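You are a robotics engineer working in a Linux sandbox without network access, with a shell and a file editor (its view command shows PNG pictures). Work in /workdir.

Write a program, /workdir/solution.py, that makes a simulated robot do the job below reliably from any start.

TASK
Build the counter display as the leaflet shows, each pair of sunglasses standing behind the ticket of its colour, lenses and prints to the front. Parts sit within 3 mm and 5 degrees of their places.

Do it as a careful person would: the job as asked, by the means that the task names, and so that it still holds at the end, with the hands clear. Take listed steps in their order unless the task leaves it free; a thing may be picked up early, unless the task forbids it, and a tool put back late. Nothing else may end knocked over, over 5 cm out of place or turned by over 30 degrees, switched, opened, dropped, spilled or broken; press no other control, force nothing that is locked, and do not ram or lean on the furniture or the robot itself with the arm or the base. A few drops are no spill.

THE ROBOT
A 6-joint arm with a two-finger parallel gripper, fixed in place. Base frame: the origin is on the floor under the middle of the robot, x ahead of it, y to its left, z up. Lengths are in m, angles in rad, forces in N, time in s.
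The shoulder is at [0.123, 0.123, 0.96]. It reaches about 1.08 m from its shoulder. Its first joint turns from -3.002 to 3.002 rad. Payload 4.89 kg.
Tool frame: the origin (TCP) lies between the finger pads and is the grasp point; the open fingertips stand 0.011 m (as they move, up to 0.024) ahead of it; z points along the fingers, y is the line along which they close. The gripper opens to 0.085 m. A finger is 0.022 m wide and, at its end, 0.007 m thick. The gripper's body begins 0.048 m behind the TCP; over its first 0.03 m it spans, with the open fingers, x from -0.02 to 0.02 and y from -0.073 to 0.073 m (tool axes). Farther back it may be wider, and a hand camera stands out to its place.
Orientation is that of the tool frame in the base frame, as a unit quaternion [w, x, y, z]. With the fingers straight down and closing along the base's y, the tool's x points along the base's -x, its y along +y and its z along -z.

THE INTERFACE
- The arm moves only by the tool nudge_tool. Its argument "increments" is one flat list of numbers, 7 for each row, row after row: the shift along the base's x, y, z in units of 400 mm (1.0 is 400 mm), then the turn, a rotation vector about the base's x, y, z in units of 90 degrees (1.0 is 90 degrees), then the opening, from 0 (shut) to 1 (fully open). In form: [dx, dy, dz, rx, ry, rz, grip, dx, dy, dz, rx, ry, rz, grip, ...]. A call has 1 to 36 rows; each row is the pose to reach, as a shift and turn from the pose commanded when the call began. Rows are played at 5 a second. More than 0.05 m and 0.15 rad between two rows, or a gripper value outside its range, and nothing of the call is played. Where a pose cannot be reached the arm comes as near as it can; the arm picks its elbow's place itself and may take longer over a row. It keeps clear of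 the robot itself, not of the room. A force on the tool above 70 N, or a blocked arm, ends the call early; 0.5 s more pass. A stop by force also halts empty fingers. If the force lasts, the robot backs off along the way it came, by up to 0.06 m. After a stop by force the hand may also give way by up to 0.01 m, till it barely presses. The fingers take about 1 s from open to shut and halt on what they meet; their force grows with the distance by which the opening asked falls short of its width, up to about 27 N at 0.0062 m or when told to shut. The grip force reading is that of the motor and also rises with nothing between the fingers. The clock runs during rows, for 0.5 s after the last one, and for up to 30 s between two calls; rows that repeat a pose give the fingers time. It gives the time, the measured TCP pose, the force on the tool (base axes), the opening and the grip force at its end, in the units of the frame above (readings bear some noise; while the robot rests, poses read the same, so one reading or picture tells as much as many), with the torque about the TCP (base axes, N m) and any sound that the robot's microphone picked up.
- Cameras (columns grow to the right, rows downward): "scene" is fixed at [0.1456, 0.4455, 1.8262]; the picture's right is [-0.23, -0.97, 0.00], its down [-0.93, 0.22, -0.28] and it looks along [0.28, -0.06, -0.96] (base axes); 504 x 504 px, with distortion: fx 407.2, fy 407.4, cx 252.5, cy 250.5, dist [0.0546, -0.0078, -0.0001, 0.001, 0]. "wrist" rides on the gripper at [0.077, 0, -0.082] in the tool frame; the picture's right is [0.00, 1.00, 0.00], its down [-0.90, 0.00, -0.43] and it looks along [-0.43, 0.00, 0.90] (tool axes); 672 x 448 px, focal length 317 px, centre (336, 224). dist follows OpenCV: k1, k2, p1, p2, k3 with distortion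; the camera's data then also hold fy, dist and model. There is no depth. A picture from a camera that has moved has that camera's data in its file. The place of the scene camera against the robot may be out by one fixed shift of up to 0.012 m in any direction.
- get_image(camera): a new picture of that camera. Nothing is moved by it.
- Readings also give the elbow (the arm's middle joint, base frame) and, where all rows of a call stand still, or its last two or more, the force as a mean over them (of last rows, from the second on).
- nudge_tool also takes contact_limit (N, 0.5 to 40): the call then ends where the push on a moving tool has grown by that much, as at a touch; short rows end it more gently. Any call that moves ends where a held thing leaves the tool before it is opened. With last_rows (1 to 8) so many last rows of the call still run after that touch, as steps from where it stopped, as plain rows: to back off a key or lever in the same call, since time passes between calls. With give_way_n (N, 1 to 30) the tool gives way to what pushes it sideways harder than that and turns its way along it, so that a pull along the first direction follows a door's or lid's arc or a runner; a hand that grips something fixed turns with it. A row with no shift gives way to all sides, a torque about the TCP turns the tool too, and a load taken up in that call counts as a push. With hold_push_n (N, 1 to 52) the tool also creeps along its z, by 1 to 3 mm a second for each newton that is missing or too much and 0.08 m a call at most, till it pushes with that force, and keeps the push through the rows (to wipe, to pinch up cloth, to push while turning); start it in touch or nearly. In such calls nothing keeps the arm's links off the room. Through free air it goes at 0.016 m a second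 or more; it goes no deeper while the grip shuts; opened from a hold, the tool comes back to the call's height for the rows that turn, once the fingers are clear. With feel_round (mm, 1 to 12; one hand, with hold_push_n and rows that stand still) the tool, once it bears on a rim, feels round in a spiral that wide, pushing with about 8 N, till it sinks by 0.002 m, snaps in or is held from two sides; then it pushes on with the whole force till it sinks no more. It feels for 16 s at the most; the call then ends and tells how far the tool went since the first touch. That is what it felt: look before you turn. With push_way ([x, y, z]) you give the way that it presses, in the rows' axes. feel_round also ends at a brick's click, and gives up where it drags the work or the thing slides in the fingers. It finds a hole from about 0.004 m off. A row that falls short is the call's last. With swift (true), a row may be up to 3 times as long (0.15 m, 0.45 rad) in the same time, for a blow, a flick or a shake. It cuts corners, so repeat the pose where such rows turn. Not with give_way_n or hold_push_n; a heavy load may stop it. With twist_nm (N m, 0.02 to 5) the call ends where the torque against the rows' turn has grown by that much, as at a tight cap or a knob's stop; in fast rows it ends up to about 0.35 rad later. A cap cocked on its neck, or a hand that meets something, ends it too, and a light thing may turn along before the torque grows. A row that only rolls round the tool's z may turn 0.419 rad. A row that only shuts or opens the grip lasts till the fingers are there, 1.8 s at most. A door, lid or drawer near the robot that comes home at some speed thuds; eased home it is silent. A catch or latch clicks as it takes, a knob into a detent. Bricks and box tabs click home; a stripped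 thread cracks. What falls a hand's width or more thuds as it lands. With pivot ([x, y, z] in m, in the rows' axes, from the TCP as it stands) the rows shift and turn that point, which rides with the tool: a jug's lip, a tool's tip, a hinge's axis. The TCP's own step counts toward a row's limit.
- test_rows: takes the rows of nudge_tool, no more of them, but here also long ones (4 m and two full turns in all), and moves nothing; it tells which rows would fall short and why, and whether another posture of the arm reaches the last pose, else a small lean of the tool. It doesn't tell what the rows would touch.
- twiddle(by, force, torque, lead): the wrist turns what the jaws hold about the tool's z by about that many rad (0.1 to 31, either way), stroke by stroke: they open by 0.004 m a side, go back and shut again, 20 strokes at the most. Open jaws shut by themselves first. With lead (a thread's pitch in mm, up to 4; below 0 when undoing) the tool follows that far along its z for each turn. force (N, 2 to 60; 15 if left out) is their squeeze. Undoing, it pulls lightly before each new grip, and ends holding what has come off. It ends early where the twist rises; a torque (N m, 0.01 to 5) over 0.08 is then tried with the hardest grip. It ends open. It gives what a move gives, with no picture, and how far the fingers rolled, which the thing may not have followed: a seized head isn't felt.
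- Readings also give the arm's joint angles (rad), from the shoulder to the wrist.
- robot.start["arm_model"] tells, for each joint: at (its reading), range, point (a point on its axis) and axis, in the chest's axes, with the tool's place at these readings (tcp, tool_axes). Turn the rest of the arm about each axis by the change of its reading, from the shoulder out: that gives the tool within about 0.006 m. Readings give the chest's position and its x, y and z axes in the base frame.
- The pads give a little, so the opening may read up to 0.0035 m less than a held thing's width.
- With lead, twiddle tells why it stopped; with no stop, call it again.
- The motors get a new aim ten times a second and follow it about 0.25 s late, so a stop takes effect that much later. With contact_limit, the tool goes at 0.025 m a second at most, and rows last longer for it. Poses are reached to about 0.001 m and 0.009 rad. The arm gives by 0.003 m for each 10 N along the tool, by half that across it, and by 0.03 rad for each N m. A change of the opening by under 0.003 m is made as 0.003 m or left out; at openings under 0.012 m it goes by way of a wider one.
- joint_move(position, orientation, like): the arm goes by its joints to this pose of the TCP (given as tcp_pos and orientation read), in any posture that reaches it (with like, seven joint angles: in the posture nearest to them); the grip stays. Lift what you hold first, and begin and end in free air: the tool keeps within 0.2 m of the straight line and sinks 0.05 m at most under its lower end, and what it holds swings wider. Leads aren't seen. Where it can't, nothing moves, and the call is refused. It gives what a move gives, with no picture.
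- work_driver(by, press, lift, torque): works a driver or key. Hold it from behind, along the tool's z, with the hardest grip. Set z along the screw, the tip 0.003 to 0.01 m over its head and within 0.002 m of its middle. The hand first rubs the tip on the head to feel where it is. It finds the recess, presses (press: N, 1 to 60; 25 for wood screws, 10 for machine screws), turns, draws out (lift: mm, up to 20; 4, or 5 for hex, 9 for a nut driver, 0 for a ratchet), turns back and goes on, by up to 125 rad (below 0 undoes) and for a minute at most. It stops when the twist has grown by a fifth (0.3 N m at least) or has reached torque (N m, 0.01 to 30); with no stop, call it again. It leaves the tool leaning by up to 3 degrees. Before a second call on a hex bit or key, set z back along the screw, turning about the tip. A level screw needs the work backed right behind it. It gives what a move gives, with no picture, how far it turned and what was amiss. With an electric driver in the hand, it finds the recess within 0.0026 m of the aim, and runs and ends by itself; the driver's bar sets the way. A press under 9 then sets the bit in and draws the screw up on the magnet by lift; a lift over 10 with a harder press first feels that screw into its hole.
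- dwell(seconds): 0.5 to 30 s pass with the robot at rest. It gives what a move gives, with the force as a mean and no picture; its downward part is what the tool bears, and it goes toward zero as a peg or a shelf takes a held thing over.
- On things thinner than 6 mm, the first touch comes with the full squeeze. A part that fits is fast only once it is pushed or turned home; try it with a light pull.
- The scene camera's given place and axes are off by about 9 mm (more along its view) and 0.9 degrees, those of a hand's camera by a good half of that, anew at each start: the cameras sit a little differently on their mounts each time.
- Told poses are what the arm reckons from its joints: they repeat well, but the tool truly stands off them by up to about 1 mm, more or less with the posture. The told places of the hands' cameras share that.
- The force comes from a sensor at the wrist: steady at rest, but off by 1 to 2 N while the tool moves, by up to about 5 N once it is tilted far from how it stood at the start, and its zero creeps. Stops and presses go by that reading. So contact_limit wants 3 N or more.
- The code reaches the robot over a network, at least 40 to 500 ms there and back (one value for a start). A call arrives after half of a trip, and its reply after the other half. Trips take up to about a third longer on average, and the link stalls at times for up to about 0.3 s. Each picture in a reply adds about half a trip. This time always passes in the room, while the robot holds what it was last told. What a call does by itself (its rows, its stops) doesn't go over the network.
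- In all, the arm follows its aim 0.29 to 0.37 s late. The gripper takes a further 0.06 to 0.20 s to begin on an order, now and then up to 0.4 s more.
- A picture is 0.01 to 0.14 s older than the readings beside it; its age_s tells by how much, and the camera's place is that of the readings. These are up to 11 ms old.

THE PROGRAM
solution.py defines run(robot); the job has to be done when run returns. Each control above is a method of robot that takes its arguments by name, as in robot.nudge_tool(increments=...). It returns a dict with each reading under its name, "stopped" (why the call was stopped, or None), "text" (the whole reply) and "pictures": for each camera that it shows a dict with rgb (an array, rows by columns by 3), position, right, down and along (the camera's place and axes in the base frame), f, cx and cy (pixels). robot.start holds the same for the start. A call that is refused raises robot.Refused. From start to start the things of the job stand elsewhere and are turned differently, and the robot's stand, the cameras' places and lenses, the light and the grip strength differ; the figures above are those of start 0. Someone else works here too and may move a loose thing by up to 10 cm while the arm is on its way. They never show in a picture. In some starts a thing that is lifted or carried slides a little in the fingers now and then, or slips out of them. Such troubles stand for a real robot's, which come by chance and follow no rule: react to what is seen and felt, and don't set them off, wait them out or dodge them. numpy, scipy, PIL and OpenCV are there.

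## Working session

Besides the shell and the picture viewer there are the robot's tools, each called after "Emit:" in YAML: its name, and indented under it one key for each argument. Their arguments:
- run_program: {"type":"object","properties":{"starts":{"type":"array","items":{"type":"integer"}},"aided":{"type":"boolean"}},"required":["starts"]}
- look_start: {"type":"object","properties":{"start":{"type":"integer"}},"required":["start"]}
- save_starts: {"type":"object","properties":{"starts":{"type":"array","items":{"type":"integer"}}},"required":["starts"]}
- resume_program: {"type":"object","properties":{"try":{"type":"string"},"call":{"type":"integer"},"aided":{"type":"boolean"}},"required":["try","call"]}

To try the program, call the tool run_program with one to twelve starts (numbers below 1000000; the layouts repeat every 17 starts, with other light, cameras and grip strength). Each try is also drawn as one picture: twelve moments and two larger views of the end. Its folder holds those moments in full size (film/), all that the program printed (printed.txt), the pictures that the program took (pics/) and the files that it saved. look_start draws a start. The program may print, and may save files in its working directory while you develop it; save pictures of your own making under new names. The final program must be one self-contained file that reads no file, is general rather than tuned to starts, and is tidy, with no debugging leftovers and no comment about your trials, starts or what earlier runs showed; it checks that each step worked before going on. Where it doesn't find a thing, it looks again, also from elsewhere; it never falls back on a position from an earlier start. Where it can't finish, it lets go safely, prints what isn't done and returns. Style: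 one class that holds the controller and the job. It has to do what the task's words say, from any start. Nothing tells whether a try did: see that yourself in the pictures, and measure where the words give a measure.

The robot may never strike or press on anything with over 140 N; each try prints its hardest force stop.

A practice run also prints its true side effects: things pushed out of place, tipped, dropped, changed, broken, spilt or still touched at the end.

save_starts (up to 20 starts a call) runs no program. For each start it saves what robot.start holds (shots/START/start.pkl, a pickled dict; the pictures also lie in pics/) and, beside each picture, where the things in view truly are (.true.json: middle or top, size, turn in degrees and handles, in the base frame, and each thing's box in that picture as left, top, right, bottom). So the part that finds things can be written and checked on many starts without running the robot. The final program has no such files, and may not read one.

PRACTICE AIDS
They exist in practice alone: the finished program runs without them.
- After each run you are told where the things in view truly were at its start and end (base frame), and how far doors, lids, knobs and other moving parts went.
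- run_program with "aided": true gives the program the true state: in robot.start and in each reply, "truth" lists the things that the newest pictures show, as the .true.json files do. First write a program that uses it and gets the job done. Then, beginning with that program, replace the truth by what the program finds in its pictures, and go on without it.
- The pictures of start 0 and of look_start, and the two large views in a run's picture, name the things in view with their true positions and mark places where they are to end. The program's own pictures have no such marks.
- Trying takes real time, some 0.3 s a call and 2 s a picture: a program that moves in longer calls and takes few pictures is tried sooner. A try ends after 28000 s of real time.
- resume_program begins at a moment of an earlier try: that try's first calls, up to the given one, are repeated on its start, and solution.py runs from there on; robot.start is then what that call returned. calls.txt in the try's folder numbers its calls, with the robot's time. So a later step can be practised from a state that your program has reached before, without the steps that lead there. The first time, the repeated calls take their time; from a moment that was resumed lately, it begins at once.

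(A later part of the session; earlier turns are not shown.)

```bash
cd /workdir; cat resume.txt; wc -l part*.py; cat part1.py
```

```text
dict(drop=lambda p,rng: None if p.form is MIRROR else rng.choice(['travel',None],p=[.3,.7]))
   407 part1.py
   496 part2.py
  1003 part3.py
  1906 total
"""Builds the sunglasses counter display that the leaflet shows.

All lengths are in mm and all poses are 4 x 4 matrices in the robot's base frame.
A part's own frame has x to the right, y to the back and z up from its underside.

The hand camera is calibrated on the display's base. Each part is found by its colour and then
fitted by its edges. A grasp is chosen that is free and within reach both where the part lies and
where it goes. Over its seat, part and seat are measured in one picture; the part is then lowered
by feel, let go and looked at again.
"""
import contextlib
import itertools
from types import SimpleNamespace

import cv2
import numpy as np
from scipy.optimize import least_squares, linear_sum_assignment, minimize
from scipy.spatial.transform import Rotation
from dbg import DBG

DEG = np.pi / 180


class Record(SimpleNamespace):
    """Named fields, compared by identity."""
    __eq__, __ne__, __hash__ = object.__eq__, object.__ne__, object.__hash__


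class Setback(Exception):
    """A step did not work."""


# ---------------------------------------------------------------- poses

def pose(x=0.0, y=0.0, z=0.0, yaw=0.0):
    c, s = np.cos(yaw), np.sin(yaw)
    return np.array([[c, -s, 0, x], [s, c, 0, y], [0, 0, 1, z], [0, 0, 0, 1.0]])


def twist(v):
    """The pose of a shift v[:3] and a rotation vector v[3:]; also for rows of them."""
    v = np.asarray(v, float)
    T = np.zeros(v.shape[:-1] + (4, 4))
    T[..., :3, :3] = Rotation.from_rotvec(v[..., 3:6]).as_matrix()
    T[..., :3, 3] = v[..., :3]
    T[..., 3, 3] = 1
    return T


def turn(axis, angle):
    return twist(np.r_[0, 0, 0, np.eye(3)["xyz".index(axis)] * angle])


def inv(T):
    return np.linalg.inv(T)


def apply(T, P):
    return np.asarray(P, float) @ T[:3, :3].T + T[:3, 3]


def yaw_of(T):
    return np.arctan2(T[1, 0], T[0, 0])


def rotvec(T):
    return Rotation.from_matrix(T[..., :3, :3]).as_rotvec()


def shifted(T, d):
    U = T.copy()
    U[:3, 3] += d
    return U


def raised(T, dz):
    return shifted(T, (0, 0, dz))


def apart(A, B):
    return np.linalg.norm(A[..., :3, 3] - B[..., :3, 3], axis=-1)


def angle(A, B):
    return np.linalg.norm(rotvec(A @ inv(B)), axis=-1)


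def angle_about(axis, a, b):
    return np.arctan2((np.cross(a, b) * axis).sum(-1), (a * b).sum(-1))


DOWN = np.diag([-1.0, 1, -1, 1])
MOUNT = pose(77, 0, -81.7, 90 * DEG) @ turn("x", -25.5 * DEG)
ON_SIDE, ON_FACE = turn("y", 90 * DEG), turn("x", 90 * DEG)
TABLE_GUESS = 740.0


# ---------------------------------------------------------------- shapes

def block(w, d, z0, z1, x=0.0, y=0.0):
    return [[x - w / 2, y - d / 2, z0], [x + w / 2, y + d / 2, z1]]


def rim(w, d, z, x=0.0, y=0.0):
    c = [(x + a * w / 2, y + b * d / 2, z) for a, b in ((-1, -1), (1, -1), (1, 1), (-1, 1))]
    return [(c[i], c[(i + 1) % 4]) for i in range(4)]


def corners(w, d, z0, z1):
    return [((a * w / 2, b * d / 2, z0), (a * w / 2, b * d / 2, z1)) for a in (-1, 1) for b in (-1, 1)]


def cuboid(w, d, h):
    return rim(w, d, 0) + rim(w, d, h) + corners(w, d, 0, h)


def shape(name, lines, boxes, step, **more):
    """Points, directions and radii along a thing's edges and round bars, the boxes that it fills, and how it is handled.

    tone, bar, level: its material, and its outline (length, width, free margin) from above at that height.
    turns: in how many ways it fits its seat. sided: its outline tells front from back.
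    lettering: half width, bottom and top of the print on its front.
    play: how it may shift and lean in a rack, as the spans and steps of a search and the spreads of a fit.
    grips: (yaw of the jaws, x, y, z of the pads' middle, how far the fingertips pass that point, cost).
    falls: the turns by which it may lie after a fall.
    """
    points, directions = [], []
    for line in lines:
        a, b = (np.r_[end, 0.0][:4] for end in line)
        length = np.linalg.norm((b - a)[:3])
        n = max(1, round(length / step))
        inset = 0 if a[3] else min(1.2 / length, 0.2)
        points.append(a + (b - a) * (inset + (1 - 2 * inset) * (np.arange(n)[:, None] + 0.5) / n))
        directions.append(np.tile((b - a)[:3] / length, (n, 1)))
    points, boxes = np.vstack(points), np.array(boxes, float)
    return Record(**dict(dict(tone=None, turns=1, sided=False, lettering=None, screens=boxes, falls=()), **more), name=name, boxes=boxes,
                  P=points[:, :3], R=points[:, 3], D=np.vstack(directions), size=boxes[:, 1].max(0) - boxes[:, 0].min(0))


def outline(form, eye):
    """Points and directions along a shape's edges; those of its round bars depend on the eye's place."""
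    if not form.R.any():
        return form.P, form.D
    rays = form.P - eye
    across = np.cross(form.D, rays)
    across *= (form.R / np.linalg.norm(across, axis=1))[:, None]
    P = np.vstack([rays + across, rays - across])
    passing = (rays ** 2).sum(1) - (P @ rays.T) ** 2 / (P ** 2).sum(1)[:, None]
    free = (passing > np.maximum(form.R - 0.4, 0) ** 2 - 1e-3).all(1)
    return P[free] + eye, np.vstack([form.D, form.D])[free]


def peg_play(height):
    return (1, 1, 0, 9 / height, 9 / height, 0), (1, 1, 1, 1.3 / height, 1.3 / height, 1), (0.6, 0.6, 0.4, 0.01, 0.01, 0.02)


def post(name, height):
    top = rim(16, 16, height) + rim(10, 10, height + 8.6) + rim(7.2, 7.2, height + 10)
    lines = cuboid(16, 16, height) + top + corners(10, 10, height, height + 8.6)
    return shape(name, lines, [block(16, 16, 0, height), block(10, 10, height, height + 8.6)], 1.5,
                 tone="metal", bar=(15, 15, 8), level=height + 4, turns=4, play=peg_play(height), falls=[ON_SIDE],
                 grips=[(yaw, 0, 0, height - down, 9, cost) for yaw in (0, 90) for down, cost in ((11, 0), (6, 0.6))])


def upright():
    half = [(-9, -6), (9, -6), (9, -3.3), (3.5, -3.3), (3.5, 3.3), (9, 3.3)]
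    top = [(s * x, s * y, 166) for s in (1, -1) for x, y in half]
    lines = list(zip(top, top[1:] + top[:1])) * 2 + rim(20, 14, 164.9) + rim(20, 14, 0) * 2 + corners(20, 14, 0, 164.9)
    boxes = [block(20, 3.4, 0, 166, 0, s * 5.3) for s in (-1, 1)] + [block(8, 14, 0, 166)]
    return shape("upright", lines, boxes, 2.0, screens=np.array([block(20, 14, 0, 164.9), block(18, 12, 0, 166)]),
                 tone="metal", bar=(20, 14, 8), level=166, turns=2, play=peg_play(166), falls=[ON_SIDE, ON_SIDE @ turn("z", 90 * DEG)],
                 grips=[(yaw, 0, 0, 146, 12, yaw / 90) for yaw in (0, 90)])


def sunglasses():
    lens = [(7.8, 34, 3.2), (13.2, 42, 3.1), (23.5, 44.4, 3.1), (46.3, 44.6, 3.1), (57, 42, 3), (60.4, 32.6, 3.1), (59.4, 20, 2.9),
            (55.6, 8.5, 2.3), (47, 3, 2.1), (35, 2, 2), (24.5, 3, 2.1), (15.6, 10, 2.4), (11, 20, 2.4), (7.8, 34, 3.2)]
    brow = [(12, 37.2, 3.3), (22, 40.5, 3.3), (35, 41.2, 3.3), (48, 40.3, 3.3), (57, 37.3, 3.3)]
    bridge = [(0, 33, 2.1), (8, 31.3, 2.1)]
    temples = [[(-64, 1.8, 33.5), (25, 10.1, 33.5), (43.6, 10.7, 26.5), (57.7, 11.2, 16), (69.7, 11.3, 5.5)],
               [(64, 1.8, 33.5), (-25, 3, 33.5), (-45, 2.6, 27.5), (-57.3, 2.4, 16), (-69.8, 2, 5.5)]]
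    chains = [[(s * x, -10.2, z, r) for x, z, r in chain] for s in (-1, 1) for chain in (lens, brow, bridge)]
    chains += [[(*point, 1.8) for point in temple] for temple in temples]
    ends = [(w, d, h, s * x, y, z) for s in (-1, 1)
            for w, d, h, x, y, z in ((7.8, 11.7, 10, 66.2, -7, 29.9), (5, 4.5, 5, 66.5, 1.1, 33.5))]
    lines = [line for chain in chains for line in zip(chain, chain[1:])]
    lines += [np.add(line, end[3:]) for end in ends for line in cuboid(*end[:3])]
    screens = [block(w, d, z, z + h, x, y) for w, d, h, x, y, z in ends] + [block(38, 1, 9, 38, s * 35, -10.2) for s in (-1, 1)]
    return shape("sunglasses", lines, [block(144, 26, 0, 40), block(126, 6, 0, 47, 0, -10)], 2.0, screens=np.array(screens),
                 sided=True, bar=(140, 20, 12), level=32, falls=[ON_FACE, inv(ON_FACE) @ turn("z", -5 * DEG), turn("x", -150 * DEG)],
                 grips=[(0, x, 0.04 * x - 1.25, 35, past, cost + 6 * (x == 0)) for x in (-24, 24, 0) for past, cost in ((9, 0), (6, 0.6))])


HOLES = [(x, y, w, d) for s in (-1, 1)
         for x, y, w, d in ((85 * s, -56, 16.6, 16.6), (85 * s, 16, 16.6, 16.6), (75 * s, 74, 20.6, 14.6))]
BASE = shape("base", rim(350, 190, 22) + [e for x, y, w, d in HOLES for e in rim(w, d, 20.8, x, y) * 2],
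             [block(350, 190, 0, 20.6)], 3.0, sided=True, tone="wood", bar=(350, 190, 25), level=22)
SLOT = rim(38.6, 5.6, 22, 0, -19.5)
CRADLE = shape("cradle", cuboid(162, 51, 22) + rim(162, 51, 12) + rim(156, 33, 20.6, 0, 6) + SLOT * 3 + (SLOT * 2 + rim(162, 51, 22))[1::2] * 2
               + rim(12, 12, 0, 0, 6) * 4,
               [block(162, 51, 0, 20.6)], 2.0, sided=True, tone="white", bar=(162, 51, 8), level=21, falls=[ON_FACE @ ON_FACE, ON_FACE, inv(ON_FACE), ON_SIDE, inv(ON_SIDE)],
               grips=[(0, x, 0, z, 8, abs(x) / 8 + (z - 12) / 7) for x in (0, -12, 12, -25, 25, -40, 40) for z in (12, 16)])
HEADER = shape("header", cuboid(196, 26, 36) + (rim(22, 16, 0, -75) + rim(22, 16, 0, 75)) * 3, [block(196, 26, 0, 36)], 2.0,
               tone="wood", bar=(196, 28, 12), level=30, falls=[ON_FACE, ON_FACE @ ON_FACE, ON_SIDE],
               lettering=(75, 8, 28), grips=[(0, 0, 0, z, past, cost) for z, past, cost in ((20, 11, 0), (26, 11, 0.6), (30, 6, 4))])
MIRROR = shape("mirror", cuboid(140, 3, 138) + rim(140, 3, 138)[1::2] * 5 + rim(140, 3, 0)[1::2] * 3, [block(140, 3, 0, 138)], 2.0, turns=2, falls=[ON_FACE],
               play=((3, 0, 0, 0.07, 0, 0.012), (1, 1, 1, 0.007, 1, 0.012), (1, 0.5, 0.5, 0.02, 0.001, 0.01)),
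               grips=[(0, 0, 0, z, 11, (118 - z) / 50) for z in (118, 98, 87, 80)])
TICKET = shape("ticket", cuboid(36, 3, 24) + (rim(36, 3, 24)[1::2] + rim(36, 3, 0)[1::2]) * 2, [block(36, 3, 0, 24)], 1.0, bar=(36, 6, 8), level=20,
               play=((2, 0, 0, 0.33, 0, 0.03), (1, 1, 1, 0.03, 1, 0.03), (0.6, 0.15, 0.2, 0.03, 0.005, 0.015)),
               falls=[ON_FACE, ON_SIDE], lettering=(13, 2, 23), grips=[(0, 0, 0, 19, 7, 0), (0, 0, 0, 19, 4, 0.6)])
TALL_POST, SHORT_POST, UPRIGHT, GLASSES = post("tall post", 86), post("short post", 36), upright(), sunglasses()
POST_RACK = shape("post rack", cuboid(300, 50, 20), [block(300, 50, 0, 20)], 3.0, tone="slate", bar=(300, 50, 15), level=18)
TICKET_RACK = shape("ticket rack", cuboid(240, 32, 12), [block(240, 32, 0, 12)], 3.0, tone="slate", bar=(240, 32, 12), level=11)
STAND = shape("mirror stand", cuboid(160, 56, 24) + rim(144, 7, 24), [block(160, 56, 0, 24)], 3.0,
              tone="slate", bar=(160, 54, 12), level=20)
RACKS = {POST_RACK: [(pose(x, 0, 6, np.pi / 2), (UPRIGHT, TALL_POST)) for x in range(-125, 126, 50)],
         TICKET_RACK: [(pose(x, 0, 5), (TICKET,)) for x in (-90, -30, 30, 90)], STAND: [(pose(z=6), (MIRROR,))]}
REST = pose(0, -20, 22)
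SHEET = pose(z=45) @ turn("x", 60 * DEG)
PLAN = shape("plan", apply(SHEET, rim(126, 68.4, 0)), [block(126, 1, -2, -1)], 2.0, tone="wood", bar=(126, 70, 12), level=45)
EDGE = shape("table's edge", [((-200, 0, 0), (200, 0, 0))], [block(2000, 900, -50, -6, 0, 450)], 3.0)
PLAN_SCALE = 126 / 350
LEAFLET = np.array([block(440, 316, -60, 0, -98, 102)])

# The ranges of tints(), less those of the table, that each material takes.
TONES = {"white": ((-0.16, 0.07), (0.08, 0.36), (-0.22, 9)), "metal": ((-0.2, 0.03), (0.09, 0.36), (-0.5, 9)),
         "slate": ((-0.3, -0.06), (0.13, 0.42), (-1.1, -0.08)), "wood": ((0.13, 0.8), (-0.45, 0.15), (-1.7, 0.1)),
         "pink": ((0.18, 9), (0.17, 9), (-9, 9)), "yellow": ((0.04, 0.42), (-9, -0.33), (-9, 9)),
         "blue": ((-9, -0.07), (0.42, 9), (-9, 9)), "green": ((-9, -0.18), (-0.9, 0.1), (-9, 9))}
COLOURS = ("pink", "yellow", "blue", "green")

# Where a part is tried, beside its measured seat; the seat is measured anew before each round.
AIMS = [[(0, 0)], [(0, 0), (1.2, 0), (-1.2, 0), (0, 1.2), (0, -1.2)], [(0, 0), (2.4, 0), (-2.4, 0), (0, 2.4), (0, -2.4)],
        [(1.5, 1.5), (-1.5, -1.5), (1.5, -1.5), (-1.5, 1.5), (3.6, 0), (-3.6, 0)]]


def fingertip(gap):
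    """How far the fingertips stand ahead of the tool's origin."""
    return np.sqrt(57.5 ** 2 - (gap / 2 - 5.5) ** 2) - 33


def hand_boxes(gap):
    """The boxes that the hand fills: six for the fingers, eight for their links, then palm and camera."""
    h, t = gap / 2, fingertip(gap)
    swing = 0.58 - np.arcsin((h - 5.5) / 57.5)
    joint, knuckle = np.array([h + 25.5, t - 51]), np.array([30.6, -83.5]) + 31.7 * np.array([np.cos(swing), np.sin(swing)])
    parts = [(h, h + 7.5, 11, t - 38, t), (h + 3, h + 14, 8, t - 38, t - 12), (h + 1, h + 24, 14, t - 50, t - 33)]
    for s in (0, 1 / 3, 2 / 3, 1):
        y, z = joint + s * (knuckle - joint)
        parts.append((min(h + 1, h + 1 + s * (5 - h)), y + 6.5, 20, z - 9, z + 7))
    return np.array([block(2 * w, b - a, z0, z1, 0, s * (a + b) / 2) for a, b, w, z0, z1 in parts for s in (-1, 1)]
                    + [block(40, 40, -76, -48), block(80, 80, -200, -76), block(60, 64, -125, -70, 70)])


def hidden(eye, P, boxes, margin):
    """Which of the points lie behind a box, seen from the eye."""
    d = P - eye
    d = np.where(abs(d) < 1e-9, 1e-9, d)[:, None]
    a, b = (boxes[:, 0] - margin - eye) / d, (boxes[:, 1] + margin - eye) / d
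    near, far = np.minimum(a, b).max(2), np.maximum(a, b).min(2)
    return ((near < far) & (near < 1) & (far > 0)).any(1)


def solids(T, boxes):
    """The middle poses and half sizes of boxes given in the frames T."""
    frames = np.tile(np.eye(4), (len(boxes), 1, 1))
    frames[:, :3, 3] = boxes.mean(1)
    return T[..., None, :, :] @ frames, (boxes[:, 1] - boxes[:, 0]) / 2


def obstacles(things, fixtures=()):
    """The boxes of things and fixtures, all in one list."""
    return [np.concatenate(part) for part in zip(*(solids(t.T, t.form.boxes) for t in things), *fixtures)]


def gaps(A, a, B, b):
    """The least distance, or a little less, from each of the boxes (A, a) to any of the boxes (B, b)."""
    A, a = A[..., None, :3, :].astype(np.float32), a[..., None, :].astype(np.float32)
    B, b = B[:, :3].astype(np.float32), b.astype(np.float32)
    R = abs(A[..., :3].swapaxes(-1, -2) @ B[..., :3])
    d = (B[..., 3] - A[..., 3])[..., None]
    own = abs((d * A[..., :3]).sum(-2)) - a - (R * b[:, None]).sum(-1)
    other = abs((d * B[..., :3]).sum(-2)) - b - (R * a[..., None]).sum(-2)
    return np.maximum(own, other).max(-1).min(-1)


def thing_at(form, T, colour=None, on=None, **more):
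    """A thing of the job.

    on, slot, sunk: the rack or base that carries it, its pose on that, and how deep it sits.
    home: the same for the rack that it came from. origin: where it was last picked up.
    astray: it has to be searched for. failed: the grasps that did not work on it.
    """
    return Record(**dict(dict(slot=None, sunk=0.0, home=None), **more), form=form, T=T, origin=T, colour=colour, on=on, astray=False, failed=[])


def extent(form, T):
    """The lowest and the highest corner of the upright box round a shape at T."""
    P, R = apply(T, form.P), form.R[:, None]
    return np.array([(P - R).min(0), (P + R).max(0)])


def middle(form, T):
    """The level frame at the middle of a shape, with its x along the longest side that shows from above."""
    along = T[:2, np.argmax(form.size * np.linalg.norm(T[:2, :3], axis=0) * (1.1, 1, 0.9))]
    return pose(*apply(T, (0, 0, form.size[2] / 2)), np.arctan2(along[1], along[0]))


def stands(T):
    return T[2, 2] > np.cos(25 * DEG)


def retreat(T, distance):
    """The tool's pose so far back from T: straight up, or along the fingers where one of them lies beneath the other."""
    return T @ pose(z=-distance) if abs(T[2, 1]) > 0.3 else raised(T, distance)


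def overlap(form, T, other):
    return gaps(*solids(T, form.boxes), *solids(other.T, other.form.boxes)).min() < -5


# ---------------------------------------------------------------- pictures

def sample(image, uv):
    flat = uv.reshape(-1, 2).astype(np.float32)
    n = len(flat)
    flat = np.vstack([flat, np.zeros((1024 - n % 1024, 2), np.float32)]).reshape(-1, 1024, 2)
    out = cv2.remap(image, flat, None, cv2.INTER_LINEAR, borderMode=cv2.BORDER_REPLICATE)
    return out.reshape(-1, *image.shape[2:])[:n].reshape(*uv.shape[:-1], *image.shape[2:])


def pixels(view, C):
    """Pixel places of points given in the camera's frame."""
    xy = C[..., :2] / np.maximum(C[..., 2:], 1e-3)
    if view.dist is not None:
        r2 = np.minimum((xy ** 2).sum(-1, keepdims=True), 2.0)
        xy = xy * (1 + view.dist[0] * r2 + view.dist[1] * r2 ** 2)
    return xy * view.f + view.centre


def in_picture(view, uv, border=4):
    h, w = view.rgb.shape[:2]
    return (uv[..., 0] > border) & (uv[..., 0] < w - 1 - border) & (uv[..., 1] > border) & (uv[..., 1] < h - 1 - border)


def tints(rgb):
    """Log ratios of red and of blue to green, and log brightness."""
    log = np.log(rgb + 6)
    return np.stack([log[..., 0] - log[..., 1], log[..., 2] - log[..., 1], log[..., 1]], -1)


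def ramp(x, lo, hi):
    return np.clip((x - lo) / (hi - lo), 0, 1)


def edge_offsets(view, uv, normal, reach):
    """How far along its normal the nearest strong edge lies from each point, and its strength."""
    s = np.arange(-reach - 1, reach + 1.01, 0.5)
    line = uv[:, None] + s[:, None] * normal[:, None]
    along = (normal[:, ::-1] * (1, -1))[:, None]
    profile = sum(sample(view.smooth, line + k * along) for k in (-1.2, 0, 1.2)) / 3
    g = np.linalg.norm(profile[:, 2:] - profile[:, :-2], axis=2) / (profile[:, 1:-1].mean((1, 2))[:, None] + 30)
    s, a, b, c = s[2:-2], g[:, :-2], g[:, 1:-1], g[:, 2:]
    peaks = (b >= a) & (b > c)
    k = np.argmax(peaks * np.sqrt(b) * np.exp(-0.5 * (s / (0.7 * reach)) ** 2), axis=1)
    a, b, c, peak = (m[np.arange(len(k)), k] for m in (a, b, c, peaks))
    return s[k] + 0.25 * (a - c) / np.minimum(a - 2 * b + c, -1e-9) * peak, b * peak


def slopes(view, blur):
    """The picture's structure tensor at that blur, relative to its brightness."""
    if blur not in view.slopes:
        image = cv2.GaussianBlur(view.rgb, (0, 0), blur)
        gain = (max(blur, 1.0) / (image.mean(2, keepdims=True) + 30)).astype(np.float32)
        gx, gy = (cv2.Sobel(image, -1, dx, 1 - dx, ksize=1) * gain / 2 for dx in (1, 0))
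        view.slopes[blur] = np.stack([(gx * gx).sum(2), (gx * gy).sum(2), (gy * gy).sum(2)], -1)
    return view.slopes[blur]


def find_bars(evidence, cell, length, width, ring, count):
    """The places (column, row, yaw, score) where a bar of that size best fits a map."""
    half = int(np.hypot(length / 2 + ring, width / 2 + ring) / cell) + 2
    X, Y = np.meshgrid(*[np.arange(-half, half + 1) * cell] * 2)
    best, best_yaw = np.full(evidence.shape, -9, np.float32), np.zeros(evidence.shape)
    step = min(15 * DEG, 0.6 * width / length, 4 * cell / length)
    for yaw in np.arange(0, np.pi / (2 if length == width else 1), step):
        out = np.maximum(abs(X * np.cos(yaw) + Y * np.sin(yaw)) - length / 2,
                         abs(Y * np.cos(yaw) - X * np.sin(yaw)) - width / 2)
        inside = np.clip(0.5 - out / cell, 0, 1)
        around = np.clip(0.5 - (out - ring) / cell, 0, 1) - inside
        kernel = (inside / inside.sum() - around / around.sum()).astype(np.float32)
        score = cv2.filter2D(evidence, -1, kernel, borderType=cv2.BORDER_CONSTANT)
        best_yaw[score > best] = yaw
        best = np.maximum(best, score)
    found = []
    rows, columns = np.indices(best.shape)
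    for _ in range(count):
        row, column = np.unravel_index(np.argmax(best), best.shape)
        yaw = best_yaw[row, column]
        found.append((column, row, yaw, best[row, column]))
        dx, dy = (columns - column) * cell, (rows - row) * cell
        best[(abs(dx * np.cos(yaw) + dy * np.sin(yaw)) < 0.6 * length + 8)
             & (abs(dy * np.cos(yaw) - dx * np.sin(yaw)) < 0.6 * width + 8)] = -9
    return found
```

```bash
cd /workdir; cat part2.py
```

```text
class DisplayBuilder:
    """The arm's controller, its eyes and the job."""

    def __init__(self, robot):
        self.robot = robot
        self.eye = MOUNT.copy()
        self.table = TABLE_GUESS
        self.things, self.fixtures, self.seats = [], [], []
        self.base = self.held = self.grip = None
        self.opening = 85.0
        self.take_reading(robot.start)
        self.measure_arm(robot.start)

    # ------------------------------------------------------------ the arm

    def take_reading(self, reading):
        self.reading = reading
        self.tool = np.eye(4)
        self.tool[:3, :3] = Rotation.from_quat(np.roll(reading["orientation"], -1)).as_matrix()
        self.tool[:3, 3] = np.array(reading["tcp_pos"]) * 1000
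        self.gap = reading["finger_gap"] * 1000
        self.force = np.array(reading["ft_force"])

    def measure_arm(self, start):
        model = start["arm_model"]
        p = np.array(model["point"] + [model["tcp"]]) * 1000
        side = np.array(model["axis"][1])
        flat = p - np.outer(p @ side, side)
        self.arm = Record(root=p[0] + np.array(start["chest position"]) * 1000, offset=(p[6] - p[0]) @ side,
                          upper=np.linalg.norm(flat[3] - flat[1]), fore=np.linalg.norm(flat[4] - flat[3]),
                          wrist=np.linalg.norm(np.cross(p[7] - p[5], model["axis"][6])),
                          hand=(p[7] - p[5]) @ model["axis"][6], roll=model["range"][6][1] - 0.12,
                          fold=np.add(model["range"][4], (0.1, -0.1)) - np.pi / 2)

    def bearing(self, T):
        return np.arctan2(T[..., 1, 3] - self.arm.root[1], T[..., 0, 3] - self.arm.root[0])

    def posture(self, T):
        """Where the joints stand for tool poses T, the reach to spare, and the angles of the wrist's first and last joints."""
        arm, z = self.arm, T[..., :3, 2]
        hub = T[..., :3, 3] - arm.hand * z - arm.root
        q = np.arctan2(hub[..., 1], hub[..., 0]) - np.arcsin(np.minimum(arm.offset / np.hypot(hub[..., 0], hub[..., 1]), 1))
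        side = np.stack([-np.sin(q), np.cos(q), 0 * q], -1)
        link = np.cross(z, side)
        link /= np.linalg.norm(link, axis=-1, keepdims=True)
        wrist = hub - arm.wrist * link - arm.offset * side
        span = np.linalg.norm(wrist, axis=-1, keepdims=True)
        ahead = np.minimum((span ** 2 + arm.upper ** 2 - arm.fore ** 2) / (2 * span), arm.upper)
        elbow = (wrist * ahead + np.cross(wrist, side) * np.sqrt(arm.upper ** 2 - ahead ** 2)) / span
        back, bend = -T[..., :3, 0], wrist + arm.offset * side
        joints = [hub, hub - 25 * z, bend, bend - 25 * link, wrist, wrist - 20 * side]
        joints += [wrist + s * (elbow - wrist) for s in (0.2, 0.4, 0.6)]
        return Record(joints=np.stack(joints, -2) + arm.root, spare=arm.upper + arm.fore - 5 - span[..., 0],
                      fold=(angle_about(side, link, wrist - elbow) + 2) % (2 * np.pi) - 2, roll=angle_about(z, link, back))

    def reaches(self, T, margin=0.0):
        posture = self.posture(T)
        return (posture.spare > margin) & (abs(posture.roll) < self.arm.roll) & (posture.fold == np.clip(posture.fold, *self.arm.fold))

    def within_reach(self, T):
        """The poses, each drawn in toward the robot as far as the arm needs."""
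        T = np.array(T)
        for _ in range(6):
            inward = (self.arm.root - T[..., :3, 3]) * (1, 1, 0)
            inward /= np.linalg.norm(inward, axis=-1, keepdims=True)
            T[..., :3, 3] += inward * np.maximum(-self.posture(T).spare, 0)[..., None]
        return T

    def highest(self, T, extra):
        """The pose T, raised by as much of the extra height as the arm reaches."""
        poses = np.array([raised(T, more) for more in np.linspace(extra, 0, 10)])
        return poses[np.argmax(np.r_[self.reaches(poses[:-1], 2), True])]

    def between(self, A, B, step=15.0):
        """Poses from A to B, with the wrist rolling the way that its joint allows."""
        ends = np.array([A, B])
        roll, bearing = self.posture(ends).roll, self.bearing(ends)
        level = [pose(yaw=-b) @ T @ turn("z", -r) for T, b, r in zip(ends, bearing, roll)]
        lean = rotvec(level[1] @ inv(level[0]))
        swing = np.linalg.norm(lean) + abs(roll[1] - roll[0] - bearing[1] + bearing[0])
        n = int(max(apart(A, B), 150 * swing) / step) + 1
        s = np.arange(1, n + 1)[:, None] / n
        spin = np.eye(6)[5]
        path = (twist(spin * (bearing[0] + s * (bearing[1] - bearing[0]))) @ twist(s * np.r_[0, 0, 0, lean]) @ level[0]
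                @ twist(spin * (roll[0] + s * (roll[1] - roll[0]))))
        path[:, :3, 3] = A[:3, 3] + s * (B[:3, 3] - A[:3, 3])
        return path

    def paced(self, A, path, pace):
        """Rows from A along a path of close poses, so many mm each."""
        path = np.concatenate([[A], path])
        moves = np.c_[np.diff(path[:, :3, 3], axis=0), rotvec(path[1:] @ inv(path[:-1]))]
        cost = np.maximum(np.linalg.norm(moves[:, :3], axis=1), np.linalg.norm(moves[:, 3:], axis=1) / 0.003) / pace
        clock = np.r_[0, np.cumsum(cost + 1e-9)]
        rows = []
        for t in np.linspace(0, clock[-1], int(clock[-1]) + 2)[1:]:
            i = min(np.searchsorted(clock, t), len(moves)) - 1
            part = moves[i] * (t - clock[i]) / (clock[i + 1] - clock[i])
            rows.append(twist(np.r_[0, 0, 0, part[3:]]) @ path[i])
            rows[-1][:3, 3] = path[i, :3, 3] + part[:3]
        return rows

    def play(self, poses, **options):
        """Plays the poses as rows; tells whether all of them ran."""
        origin = self.tool
        for first in range(0, len(poses), 36):
            chunk = np.array(poses[first:first + 36])
            rows = np.c_[(chunk[:, :3, 3] - origin[:3, 3]) / 400, rotvec(chunk @ inv(origin)) / (np.pi / 2),
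                         np.full(len(chunk), np.clip(self.opening / 85, 0, 1))]
            try:
                self.take_reading(self.robot.nudge_tool(increments=rows.ravel().tolist(), **options))
            except self.robot.Refused as refusal:
                raise Setback(f"a move was refused: {refusal}")
            DBG.move(self, chunk[-1], options)
            if angle(self.tool, chunk[-1]) < 0.004:
                self.tool[:3, :3] = chunk[-1][:3, :3]
            if self.held and (self.gap < max(0.15 * self.held.width, 1) or "left the tool" in (self.reading["stopped"] or "")):
                part, self.held = self.held, None
                behind = part.origin[:3, 3] - (self.tool @ self.grip)[:3, 3]
                part.T, part.astray = shifted(self.tool @ self.grip, behind * 70 / max(np.linalg.norm(behind), 140)), True
                raise Setback(f"the {part.form.name} left the fingers")
            if self.reading["stopped"] or "out of reach" in self.reading["text"]:
                return False
            origin = chunk[-1]
        return True

    def move(self, goal, pace=20.0, **options):
        """Goes straight to the goal."""
        rows = self.paced(self.tool, self.between(self.tool, goal), pace)
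        return self.play(rows + rows[-1:] * 2, **options)

    def align(self, goal, **options):
        """Goes the last bit to the goal from one side, as the joints ignore the smallest steps; tells whether it met nothing."""
        beside = shifted(goal, pose(yaw=self.bearing(goal))[:3, :3] @ (-1, 3, 2))
        for _ in range(4):
            if not self.play(self.paced(self.tool, beside[None], 4.0) + [beside] + [goal] * 3, **options):
                return False
            DBG("align", self.tool[:3, 3] - goal[:3, 3])
            if np.linalg.norm(self.tool[:2, 3] - goal[:2, 3]) < 0.35:
                break
        return True

    def set_opening(self, opening):
        self.opening = opening
        self.play([self.tool] * 3)

    def clearance(self, poses, gap, things, load=None):
        """How near the hand, the arm and a load come to the things and fixtures, at each of the poses."""
        B, b = obstacles(things, self.fixtures)
        own = np.tile(np.eye(4), (len(poses), 9, 1, 1))
        own[..., :3, 3] = self.posture(poses).joints
        bodies = [(*solids(poses, hand_boxes(gap)), 0), (own, np.zeros((9, 3)), 48)]
        if load is not None:
            bodies += [(*solids(pose(z=sag) @ poses @ self.grip, load.form.boxes), 0) for sag in (0, -12)]
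        least = np.full(len(poses), 60.0)
        for A, a, radius in bodies:
            lo, hi = A[..., :3, 3].reshape(-1, 3).min(0), A[..., :3, 3].reshape(-1, 3).max(0)
            span = (abs(B[:, :3, :3]) @ b[..., None])[..., 0] + np.linalg.norm(a, axis=1).max() + radius + 30
            near = ((B[:, :3, 3] + span > lo) & (B[:, :3, 3] - span < hi)).all(1)
            if near.any():
                least = np.minimum(least, gaps(A, a, B[near], b[near]).min(-1) - radius)
        return least

    def sidestep(self, gap, things):
        """Goes a little aside where something overhangs the hand or its load."""
        def room(step):
            aside = shifted(self.tool, step)
            way = [shifted(self.tool, s * step) for s in (0.25, 0.5, 0.75)] + [raised(aside, z) for z in range(0, 121, 15)]
            return min(self.clearance(self.within_reach(way), gap, things, self.held).min(), 3) - 0.02 * np.linalg.norm(step)

        if room(np.zeros(3)) < -4:
            step = max((pose(yaw=k * np.pi / 4)[:3, 0] * far for far in (0, 20, 40, 70) for k in range(8)), key=room)
            DBG("NOTE sidestep", step, room(np.zeros(3)), room(step))
            if room(step) > room(np.zeros(3)) + 4:
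                self.move(self.within_reach(shifted(self.tool, step)), 8.0, contact_limit=8)

    def travel(self, goal, opening=None):
        """Goes to the goal on the lowest way that is free, and arrives with that opening."""
        if opening is not None and self.clearance(self.tool[None], opening, self.things)[0] > 10:
            self.opening = opening
        gap = self.gap if self.held else max(self.gap, self.opening)
        things = [t for t in self.things if t is not self.held]
        if apart(self.tool, goal) > 80:
            self.sidestep(gap, things)
        start, goal, best = self.tool, self.within_reach(goal), None
        ends = np.array([start, goal])
        at_ends = self.clearance(ends, gap, things, self.held)
        for rise, pull in [(None, 0)] + sorted(itertools.product((0, 30, 70, 120, 180, 250), (0, 120, 240)), key=sum):
            stops = [start, goal]
            if rise is not None:
                tops = [raised(T, ends[:, 2, 3].max() + rise - T[2, 3]) for T in ends]
                drawn = [shifted(T, pose(yaw=self.bearing(T))[:3, 0] * -min(pull, max(self.radius(T) - 480, 0))) for T in tops]
                stops[1:1] = [tops[0], *drawn, tops[1]] if pull else tops
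            legs = [self.within_reach(self.between(A, B)) for A, B in zip(stops, stops[1:]) if apart(A, B) + angle(A, B) > 0.01]
            legs = legs or [goal[None]]
            path = np.concatenate(legs)
            away = [np.linalg.norm(path[:, :2, 3] - T[:2, 3], axis=1) + 100 * angle(path, T) for T in ends]
            needed = np.minimum(18, np.minimum(*(c - 1.5 + 0.25 * d for c, d in zip(at_ends, away))))
            margin = (self.clearance(path, gap, things, self.held) - needed).min()
            if best is None or margin > best[0] + 2 or margin >= 0:
                best = margin, legs
            if margin >= 0:
                break
        DBG("travel", rise, pull, best[0], at_ends)
        if best[0] < -12:
            raise Setback("no free way was found")
        rows = [start]
        for leg in best[1]:
            rows += self.paced(rows[-1], leg, 35.0 if self.held else 45.0) + [leg[-1]]
        if not self.play(rows[1:] + rows[-1:]) and apart(self.tool, goal) > 10:
            raise Setback("the arm was stopped on its way")
        if opening not in (None, self.opening):
            self.set_opening(opening)

    def radius(self, T):
        return np.linalg.norm(T[..., :2, 3] - self.arm.root[:2], axis=-1)

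    def viewpoint(self, target, distance, heading, pitch=0.0, roll=0.0):
        """The tool pose from which the hand camera shows the target beside the fingers."""
        T = pose(*target, heading) @ turn("x", roll) @ turn("y", -pitch) @ DOWN
        return T @ inv(self.eye @ turn("x", 6 * DEG) @ pose(z=distance))

    def look(self, target, distance, heading=None, pitch=5 * DEG, roll=0.0):
        """Takes a picture of the target from about there, or from as near to there as is free and within reach."""
        heading = self.bearing(pose(*target)) if heading is None else heading
        options = sorted(itertools.product((0, 40, 80, 130, 190), (0, 10, 20, 30)), key=lambda o: o[0] + 5 * o[1])
        poses = np.array([self.viewpoint(target, distance + more, heading, pitch + lean * DEG, roll) for more, lean in options])
        drawn = self.within_reach(poses)
        room = self.clearance(drawn, 85, [t for t in self.things if t is not self.held], self.held)
        cost = np.arange(len(poses)) + 0.3 * apart(poses, drawn) + 5 * np.maximum(25 - room, 0)
        self.travel(drawn[np.argmin(cost)], None if self.held else 85.0)
        return self.picture()

    # ------------------------------------------------------------ the eyes

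    def picture(self, camera="wrist"):
        return self.make_view(self.robot.get_image(camera=camera)["pictures"][camera], camera == "wrist")

    def make_view(self, picture, on_hand):
        told = np.eye(4)
        told[:3, :3] = Rotation.from_matrix(np.array([picture[k] for k in ("right", "down", "along")]).T).as_matrix()
        told[:3, 3] = np.array(picture["position"]) * 1000
        rgb = picture["rgb"].astype(np.float32)
        view = Record(rgb=rgb, smooth=cv2.GaussianBlur(rgb, (0, 0), 0.6), f=picture["f"], dist=picture.get("dist"),
                      centre=np.array([picture["cx"], picture["cy"]]) - 0.5, slopes={}, tones={}, told=told, tool=None,
                      hand=hand_boxes(self.gap + 2 * bool(self.held))[:14])
        if on_hand:
            self.tool[:3, :3] = (told @ inv(MOUNT))[:3, :3]
            view.tool = self.tool.copy()
            if self.held:
                self.held.T = self.tool @ self.grip
        DBG.view(self, view)
        return view

    def camera(self, view):
        return view.told if view.tool is None else view.tool @ self.eye

    def project(self, view, T, P):
        """The pixels of points in the frame T, and which of them the picture shows past the fingers."""
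        C = apply(inv(self.camera(view)) @ T, P)
        uv = pixels(view, C)
        return uv, (C[..., 2] > 20) & in_picture(view, uv) & (sample(self.past_fingers(view), uv) > 0.9)

    def past_fingers(self, view):
        """A mask of the pixels that the fingers leave free."""
        if "free" not in view.tones:
            mask = view.tones["free"] = np.ones(view.rgb.shape[:2], np.float32)
            for lo, hi in view.hand[:10] + [[-1.5], [1.5]] if view.tool is not None else ():
                uv = pixels(view, apply(inv(self.eye), list(itertools.product(*zip(lo, hi)))))
                cv2.fillConvexPoly(mask, cv2.convexHull(np.clip(uv, -9999, 9999).astype(np.int32)), 0)
        return view.tones["free"]

    def tone(self, view, name):
        """How much each pixel looks like that material."""
        if name not in view.tones:
            tint = tints(view.smooth) - self.cast
            bare = (abs(tint[::3, ::3, :2]).max(2) < 0.04) & (abs(tint[::3, ::3, 2]) < 0.5)
            tint[..., 2] -= np.median(tint[::3, ::3, 2][bare]) if bare.sum() > 500 else 0
            lo, hi = np.transpose(TONES[name]).astype(np.float32)
            soft = 0.04 + 0.4 * np.minimum(abs(lo), abs(hi))
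            soft[2] = 0.19
            view.tones[name] = np.clip(np.minimum(tint - lo, hi - tint) / soft + 0.5, 0, 1).prod(2).astype(np.float32)
        return view.tones[name]

    def in_colour(self, view, colour):
        """The view with only that colour left in it."""
        if colour is None:
            return view
        image = np.repeat(self.tone(view, colour)[..., None] * 40 + 100, 3, axis=2)
        return Record(**dict(vars(view), rgb=image, smooth=image, slopes={}))

    def visible(self, view, form, T, others=()):
        """The edge points of a shape at T that a view shows, with their pixels and normals."""
        camera = self.camera(view)
        M = inv(camera) @ T
        P, D = outline(form, inv(M)[:3, 3])
        C = apply(M, P)
        uv = pixels(view, C)
        along = pixels(view, apply(M, P + D)) - uv
        length = np.linalg.norm(along, axis=1)
        ok = (C[:, 2] > 20) & in_picture(view, uv) & (length * C[:, 2] / view.f > 0.15)
        screens = [(T, form.screens, -0.25), (view.tool, view.hand, 1.5)]
        for U, boxes, margin in screens + [(thing.T, thing.form.boxes, 0.5) for thing in others]:
            back = inv(U)
            ok[ok] = ~hidden(apply(back, camera[:3, 3]), apply(back @ T, P[ok]), boxes, margin)
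        return Record(P=P[ok], uv=uv[ok], normal=along[ok, ::-1] * (-1, 1) / length[ok, None], length=length[ok])

    def search(self, form, T, views, spans, steps, others=(), about=None, probes=()):
        """The pose on a grid round T (shifts and turns in the frame 'about', else its own) that the edges bear out best.

        With probes, which are such shifts and turns, the edges that they would move count most.
        """
        about = T if about is None else about
        axes = [np.arange(-round(a / b), round(a / b) + 1) * b if a else [0] for a, b in zip(spans, steps)]
        poses = about @ twist(np.array(list(itertools.product(*axes)))) @ inv(about) @ T
        total, count = np.zeros(len(poses)), 0
        for view in views:
            edges = self.visible(view, form, T, others)
            if len(edges.P) < 5:
                continue
            worth = np.ones(len(edges.P))
            if len(probes):
                moved = [self.project(view, about @ twist(probe) @ inv(about) @ T, edges.P)[0] - edges.uv for probe in probes]
                worth = edges.length * np.clip(abs((moved * edges.normal).sum(-1)).max(0) / 2, 0.1, 1)
            P, normal, worth = (a[::len(a) // 160 + 1] for a in (edges.P, edges.normal, worth))
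            M = (inv(self.camera(view)) @ poses).astype(np.float32)
            C = P.astype(np.float32) @ M[:, :3, :3].transpose(0, 2, 1) + M[:, None, :3, 3]
            blur = float(np.clip(round(0.9 * steps[0] * view.f / np.median(C[0, :, 2])) / 2, 1, 6))
            weights = np.c_[normal[:, 0] ** 2, 2 * normal[:, 0] * normal[:, 1], normal[:, 1] ** 2].astype(np.float32)
            S = sample(slopes(view, blur), pixels(view, C))
            across = np.maximum((S * weights).sum(-1), 0)
            strength = np.sqrt(np.maximum(2 * across - S[..., 0] - S[..., 2], 0))
            total += (strength / (strength + 0.08)) @ worth
            count += worth.sum()
        return (poses[np.argmax(total)], total.max() / count) if count else (T, 0.0)

    def adjust(self, sightings, sigma, reaches=(3, 2, 2, 1.5)):
        """Fits x, of spread sigma, so that shapes lie on the pictures' edges.

        A sighting holds a view, a shape, the shape's pose in that camera's frame as a function of x,
        and the things that may hide it.
        """
        sigma = np.add(sigma, 1e-6)
        x = np.zeros(len(sigma))
        for reach in reaches:
            rows = []
            for view, form, place, others in sightings:
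                edges = self.visible(view, form, self.camera(view) @ place(x), others)
                if len(edges.P):
                    offset, strength = edge_offsets(view, edges.uv, edges.normal, reach)
                    nudged = np.array([place(x + e) for e in np.diag(sigma * 1e-3)])
                    moved = pixels(view, edges.P @ nudged[:, :3, :3].transpose(0, 2, 1) + nudged[:, None, :3, 3]) - edges.uv
                    rows.append(np.c_[-offset, ramp(strength, 0.02, 0.1), (moved * edges.normal).sum(2).T / 1e-3])
            if not rows:
                return Record(x=x, good=0.0, count=0, spread=sigma)
            rows = np.vstack(rows)
            r, trust, J, u = rows[:, 0], rows[:, 1], rows[:, 2:], np.zeros(len(x))
            for _ in range(4):
                w = trust / (1 + ((r + J @ u) / (0.3 * reach)) ** 2) ** 2
                H = (J.T * w) @ J + np.eye(len(x))
                u = -np.linalg.solve(H, J.T @ (w * r) + x / sigma)
            x, r = x + u * sigma, r + J @ u
        return Record(x=x, good=np.mean((abs(r) < 0.47 * reach) & (trust > 0.2)), count=len(r),
                      spread=np.sqrt(np.diag(inv(H))) * sigma)

    def fit(self, form, T, views, sigma, others=(), about=None, log=True):
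        """The pose near T, within the spreads sigma in the frame 'about' or its own, that fits the views' edges."""
        about = T if about is None else about
        rest = inv(about) @ T
        scale = np.clip(0.8 * views[-1].f / apart(self.camera(views[-1]), T @ pose(z=form.size[2])), 1, 1.6)
        result = self.adjust([(view, form, lambda x, M=inv(self.camera(view)) @ about: M @ twist(x) @ rest, others)
                              for view in views], sigma, np.array([3, 2, 2, 1.5]) * scale)
        result.T = about @ twist(result.x) @ rest
        log and DBG.fit(self, form, result, views, others)
        return result

    def fit_free(self, thing, T, views, scales=(1, 1)):
        """Fits a thing in all six freedoms, beginning at T with steps of so many mm."""
        form, others, half = thing.form, self.around(thing), pose(z=thing.form.size[2] / 2)
        plain = [self.in_colour(view, thing.colour) for view in views]
        steps = np.r_[1, 1, 1, [2 / np.hypot(*np.delete(form.size, k)) for k in range(3)]]
        spans = np.minimum(5 * steps, (3, 3, 3, 0.2, 0.2, 0.2))
        for scale, freedoms in itertools.product(scales, ((0, 2, 4), (1, 2, 3), (0, 1, 5))):
            T = self.search(form, T, plain, scale * spans * np.isin(range(6), freedoms), scale * steps, others, T @ half)[0]
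        return self.weigh(thing, self.fit(form, T, views, steps, others, T @ half), views)

    def weigh(self, thing, seen, views):
        """Adds to a fit how well the views bear it out, and spoils it where the thing's colour is missing."""
        form, others = thing.form, self.around(thing)
        plain = [self.in_colour(view, thing.colour) for view in views if thing.colour]
        seen.worth = self.search(form, seen.T, views + plain, (0,) * 6, (1,) * 6, others)[1]
        if thing.colour:
            core = np.array([0, 0, form.size[2] / 2])
            inside = [core + (self.visible(v, form, seen.T, others).P - core) * (0.7 if form is TICKET else 1) for v in views]
            shown = [sample(self.tone(v, thing.colour), self.project(v, seen.T, P)[0]) for v, P in zip(views, inside)]
            seen.cover = max(tone.sum() / (len(tone) + 10) for tone in shown)
            if seen.cover < 0.2:
                seen.good = seen.worth = 0.0
        return seen

    def fit_colour(self, colour, T, views, span):
        """The pose near T on the table at which the views show most of a pair of sunglasses in its colour."""
        points, x = GLASSES.P[GLASSES.R > 0], np.zeros(3)

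        def at(x):
            return pose(x[0], x[1], 0, x[2] / 60) @ pose(yaw=yaw_of(T), z=T[2, 3]) @ tumble

        tumble, spot = inv(pose(*T[:3, 3], yaw_of(T))) @ T, pose(*T[:2, 3])
        for blur in (3.0, 1.5):
            shown = []
            for view in views:
                M, ok = inv(self.camera(view)) @ spot, self.project(view, spot @ at(x), points)[1]
                if ok.sum() > 20:
                    width = blur * view.f / np.median(apply(M @ at(x), points[ok])[:, 2])
                    shown.append((view, M, points[ok], cv2.GaussianBlur(self.tone(view, colour), (0, 0), width)))
            if not shown:
                return T, 0.0

            def cover(x):
                return np.concatenate([sample(image, pixels(v, apply(M @ at(x), P))) for v, M, P, image in shown]).mean()

            x = minimize(lambda x: 0.002 * x @ x / span ** 2 - cover(x), x, method="L-BFGS-B", options=dict(eps=0.1, maxiter=25)).x
        return spot @ at(x), cover(x)

    def plan_map(self, views, images, frame, size, cell):
        """The views' images laid onto the level plane of a frame, and averaged."""
        X, Y = np.meshgrid(*[np.arange(-s / 2, s / 2, cell) for s in size])
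        P = apply(frame, np.stack([X, Y, 0 * X], -1).reshape(-1, 3))
        total, weight = np.zeros(len(P), np.float32), np.zeros(len(P), np.float32)
        for view, image in zip(views, images):
            eye = self.camera(view)[:3, 3]
            uv, ok = self.project(view, np.eye(4), P)
            w = ((eye[2] - frame[2, 3]) / np.linalg.norm(P[ok] - eye, axis=1)) ** 4
            total[ok] += w * sample(image, uv[ok])
            weight[ok] += w
        return (total / np.maximum(weight, 0.02)).reshape(X.shape)

    def bars(self, form, views, images, frame, size, count):
        """Poses and scores of the places on the table, within a rectangle, that look most like a shape from above."""
        cell = 2.0 if form.bar[0] < 50 else 4.0
        frame = pose(*frame[:2, 3], self.table, yaw_of(frame))
        found = find_bars(self.plan_map(views, images, raised(frame, form.level), size, cell), cell, *form.bar, count)
        return [(frame @ pose(c * cell - size[0] / 2, r * cell - size[1] / 2, 0, yaw), score) for c, r, yaw, score in found]

    def best_views(self, views, form, T, count=3):
        """The views that show most of a thing, and from closest."""
        def worth(view):
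            return self.project(view, T, form.P[::5])[1].mean() ** 2 / apart(self.camera(view), T)
        return sorted(views, key=worth)[-count:]

    def refine(self, form, T, views, colour=None, others=(), span=8.0):
        """Fits a thing that rests near T, whichever way round it is turned."""
        about = middle(form, T)
        flips = [T, about @ pose(yaw=np.pi) @ inv(about) @ T] if form.sided or not stands(T) else [T]
        if form is GLASSES:
            flips = [U for U, cover in (self.fit_colour(colour, U, views, span) for U in flips) if cover > 0.25]
            if not flips:
                return Record(T=T, good=0.0, count=0)
            span = 4.0
        radius = extent(form, inv(about) @ T)[1, 0]
        spans, steps = (span, span, 0, 0, 0, min(span / radius, np.pi / 4)), (2, 2, 1, 1, 1, min(2 / radius, 0.15))
        found = [self.search(form, U, views, spans, steps, others, middle(form, U))[0] for U in flips]
        return max((self.fit(form, U, views, (3, 3, 0.5, 0.002, 0.002, 3 / radius), others, middle(form, U)) for U in found),
                   key=lambda seen: seen.good)

    def find(self, form, views, frame, size, count, colour=None, others=()):
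        """Up to so many things of one form that stand on the table within a rectangle, the surest first."""
        found = []
        for T, score in self.bars(form, views, [self.tone(v, colour or form.tone) for v in views], frame, size, count + 8):
            if score > 0.15 and len(found) < count + 2 and not any(overlap(form, T, other) for other in others):
                seen = self.refine(form, T, self.best_views(views, form, T), colour, others)
                if self.convincing(form, seen):
                    found.append(thing_at(form, seen.T, colour, worth=seen.good * score))
        kept = []
        for thing in sorted(found, key=lambda thing: -thing.worth):
            if not any(overlap(form, thing.T, other) for other in kept):
                kept.append(thing)
        return kept[:count]

    @staticmethod
    def convincing(form, seen):
        return seen.count >= 20 and seen.good > (0.38 if form is GLASSES else 0.45)

    def lettered(self, thing, view):
        """How strongly upright strokes show on the long face of a thing that the view sees, at what height, and whether that is its front."""
        front = apply(inv(thing.T), self.camera(view)[:3, 3])[1] < 0
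        half, low, high = thing.form.lettering
        X, Z = np.meshgrid(np.arange(-half, half, 0.5), np.arange(max(low, thing.sunk - 1), high, 0.5))
        uv, ok = self.project(view, thing.T, np.stack([X, 0 * X + thing.form.size[1] * (0.5 - front), Z], -1))
        if ok.all(0).sum() < 20:
            return Record(contrast=0.0, height=high, front=front)
        face = cv2.GaussianBlur(np.log(sample(view.smooth, uv)[:, ok.all(0)] + 30), (0, 0), 1.0)
        up, along = (np.linalg.norm(slope, axis=2) for slope in np.gradient(face, axis=(0, 1)))
        rows = np.convolve(np.maximum(along - 0.2 * up, 0).mean(1), np.ones(6) / 6, "valid")
        DBG("lettering", thing.form.name, thing.colour, 1000 * rows.max(), Z[rows.argmax() + 3, 0], front)
        return Record(contrast=rows.max(), height=Z[rows.argmax() + 3, 0], front=front)
```

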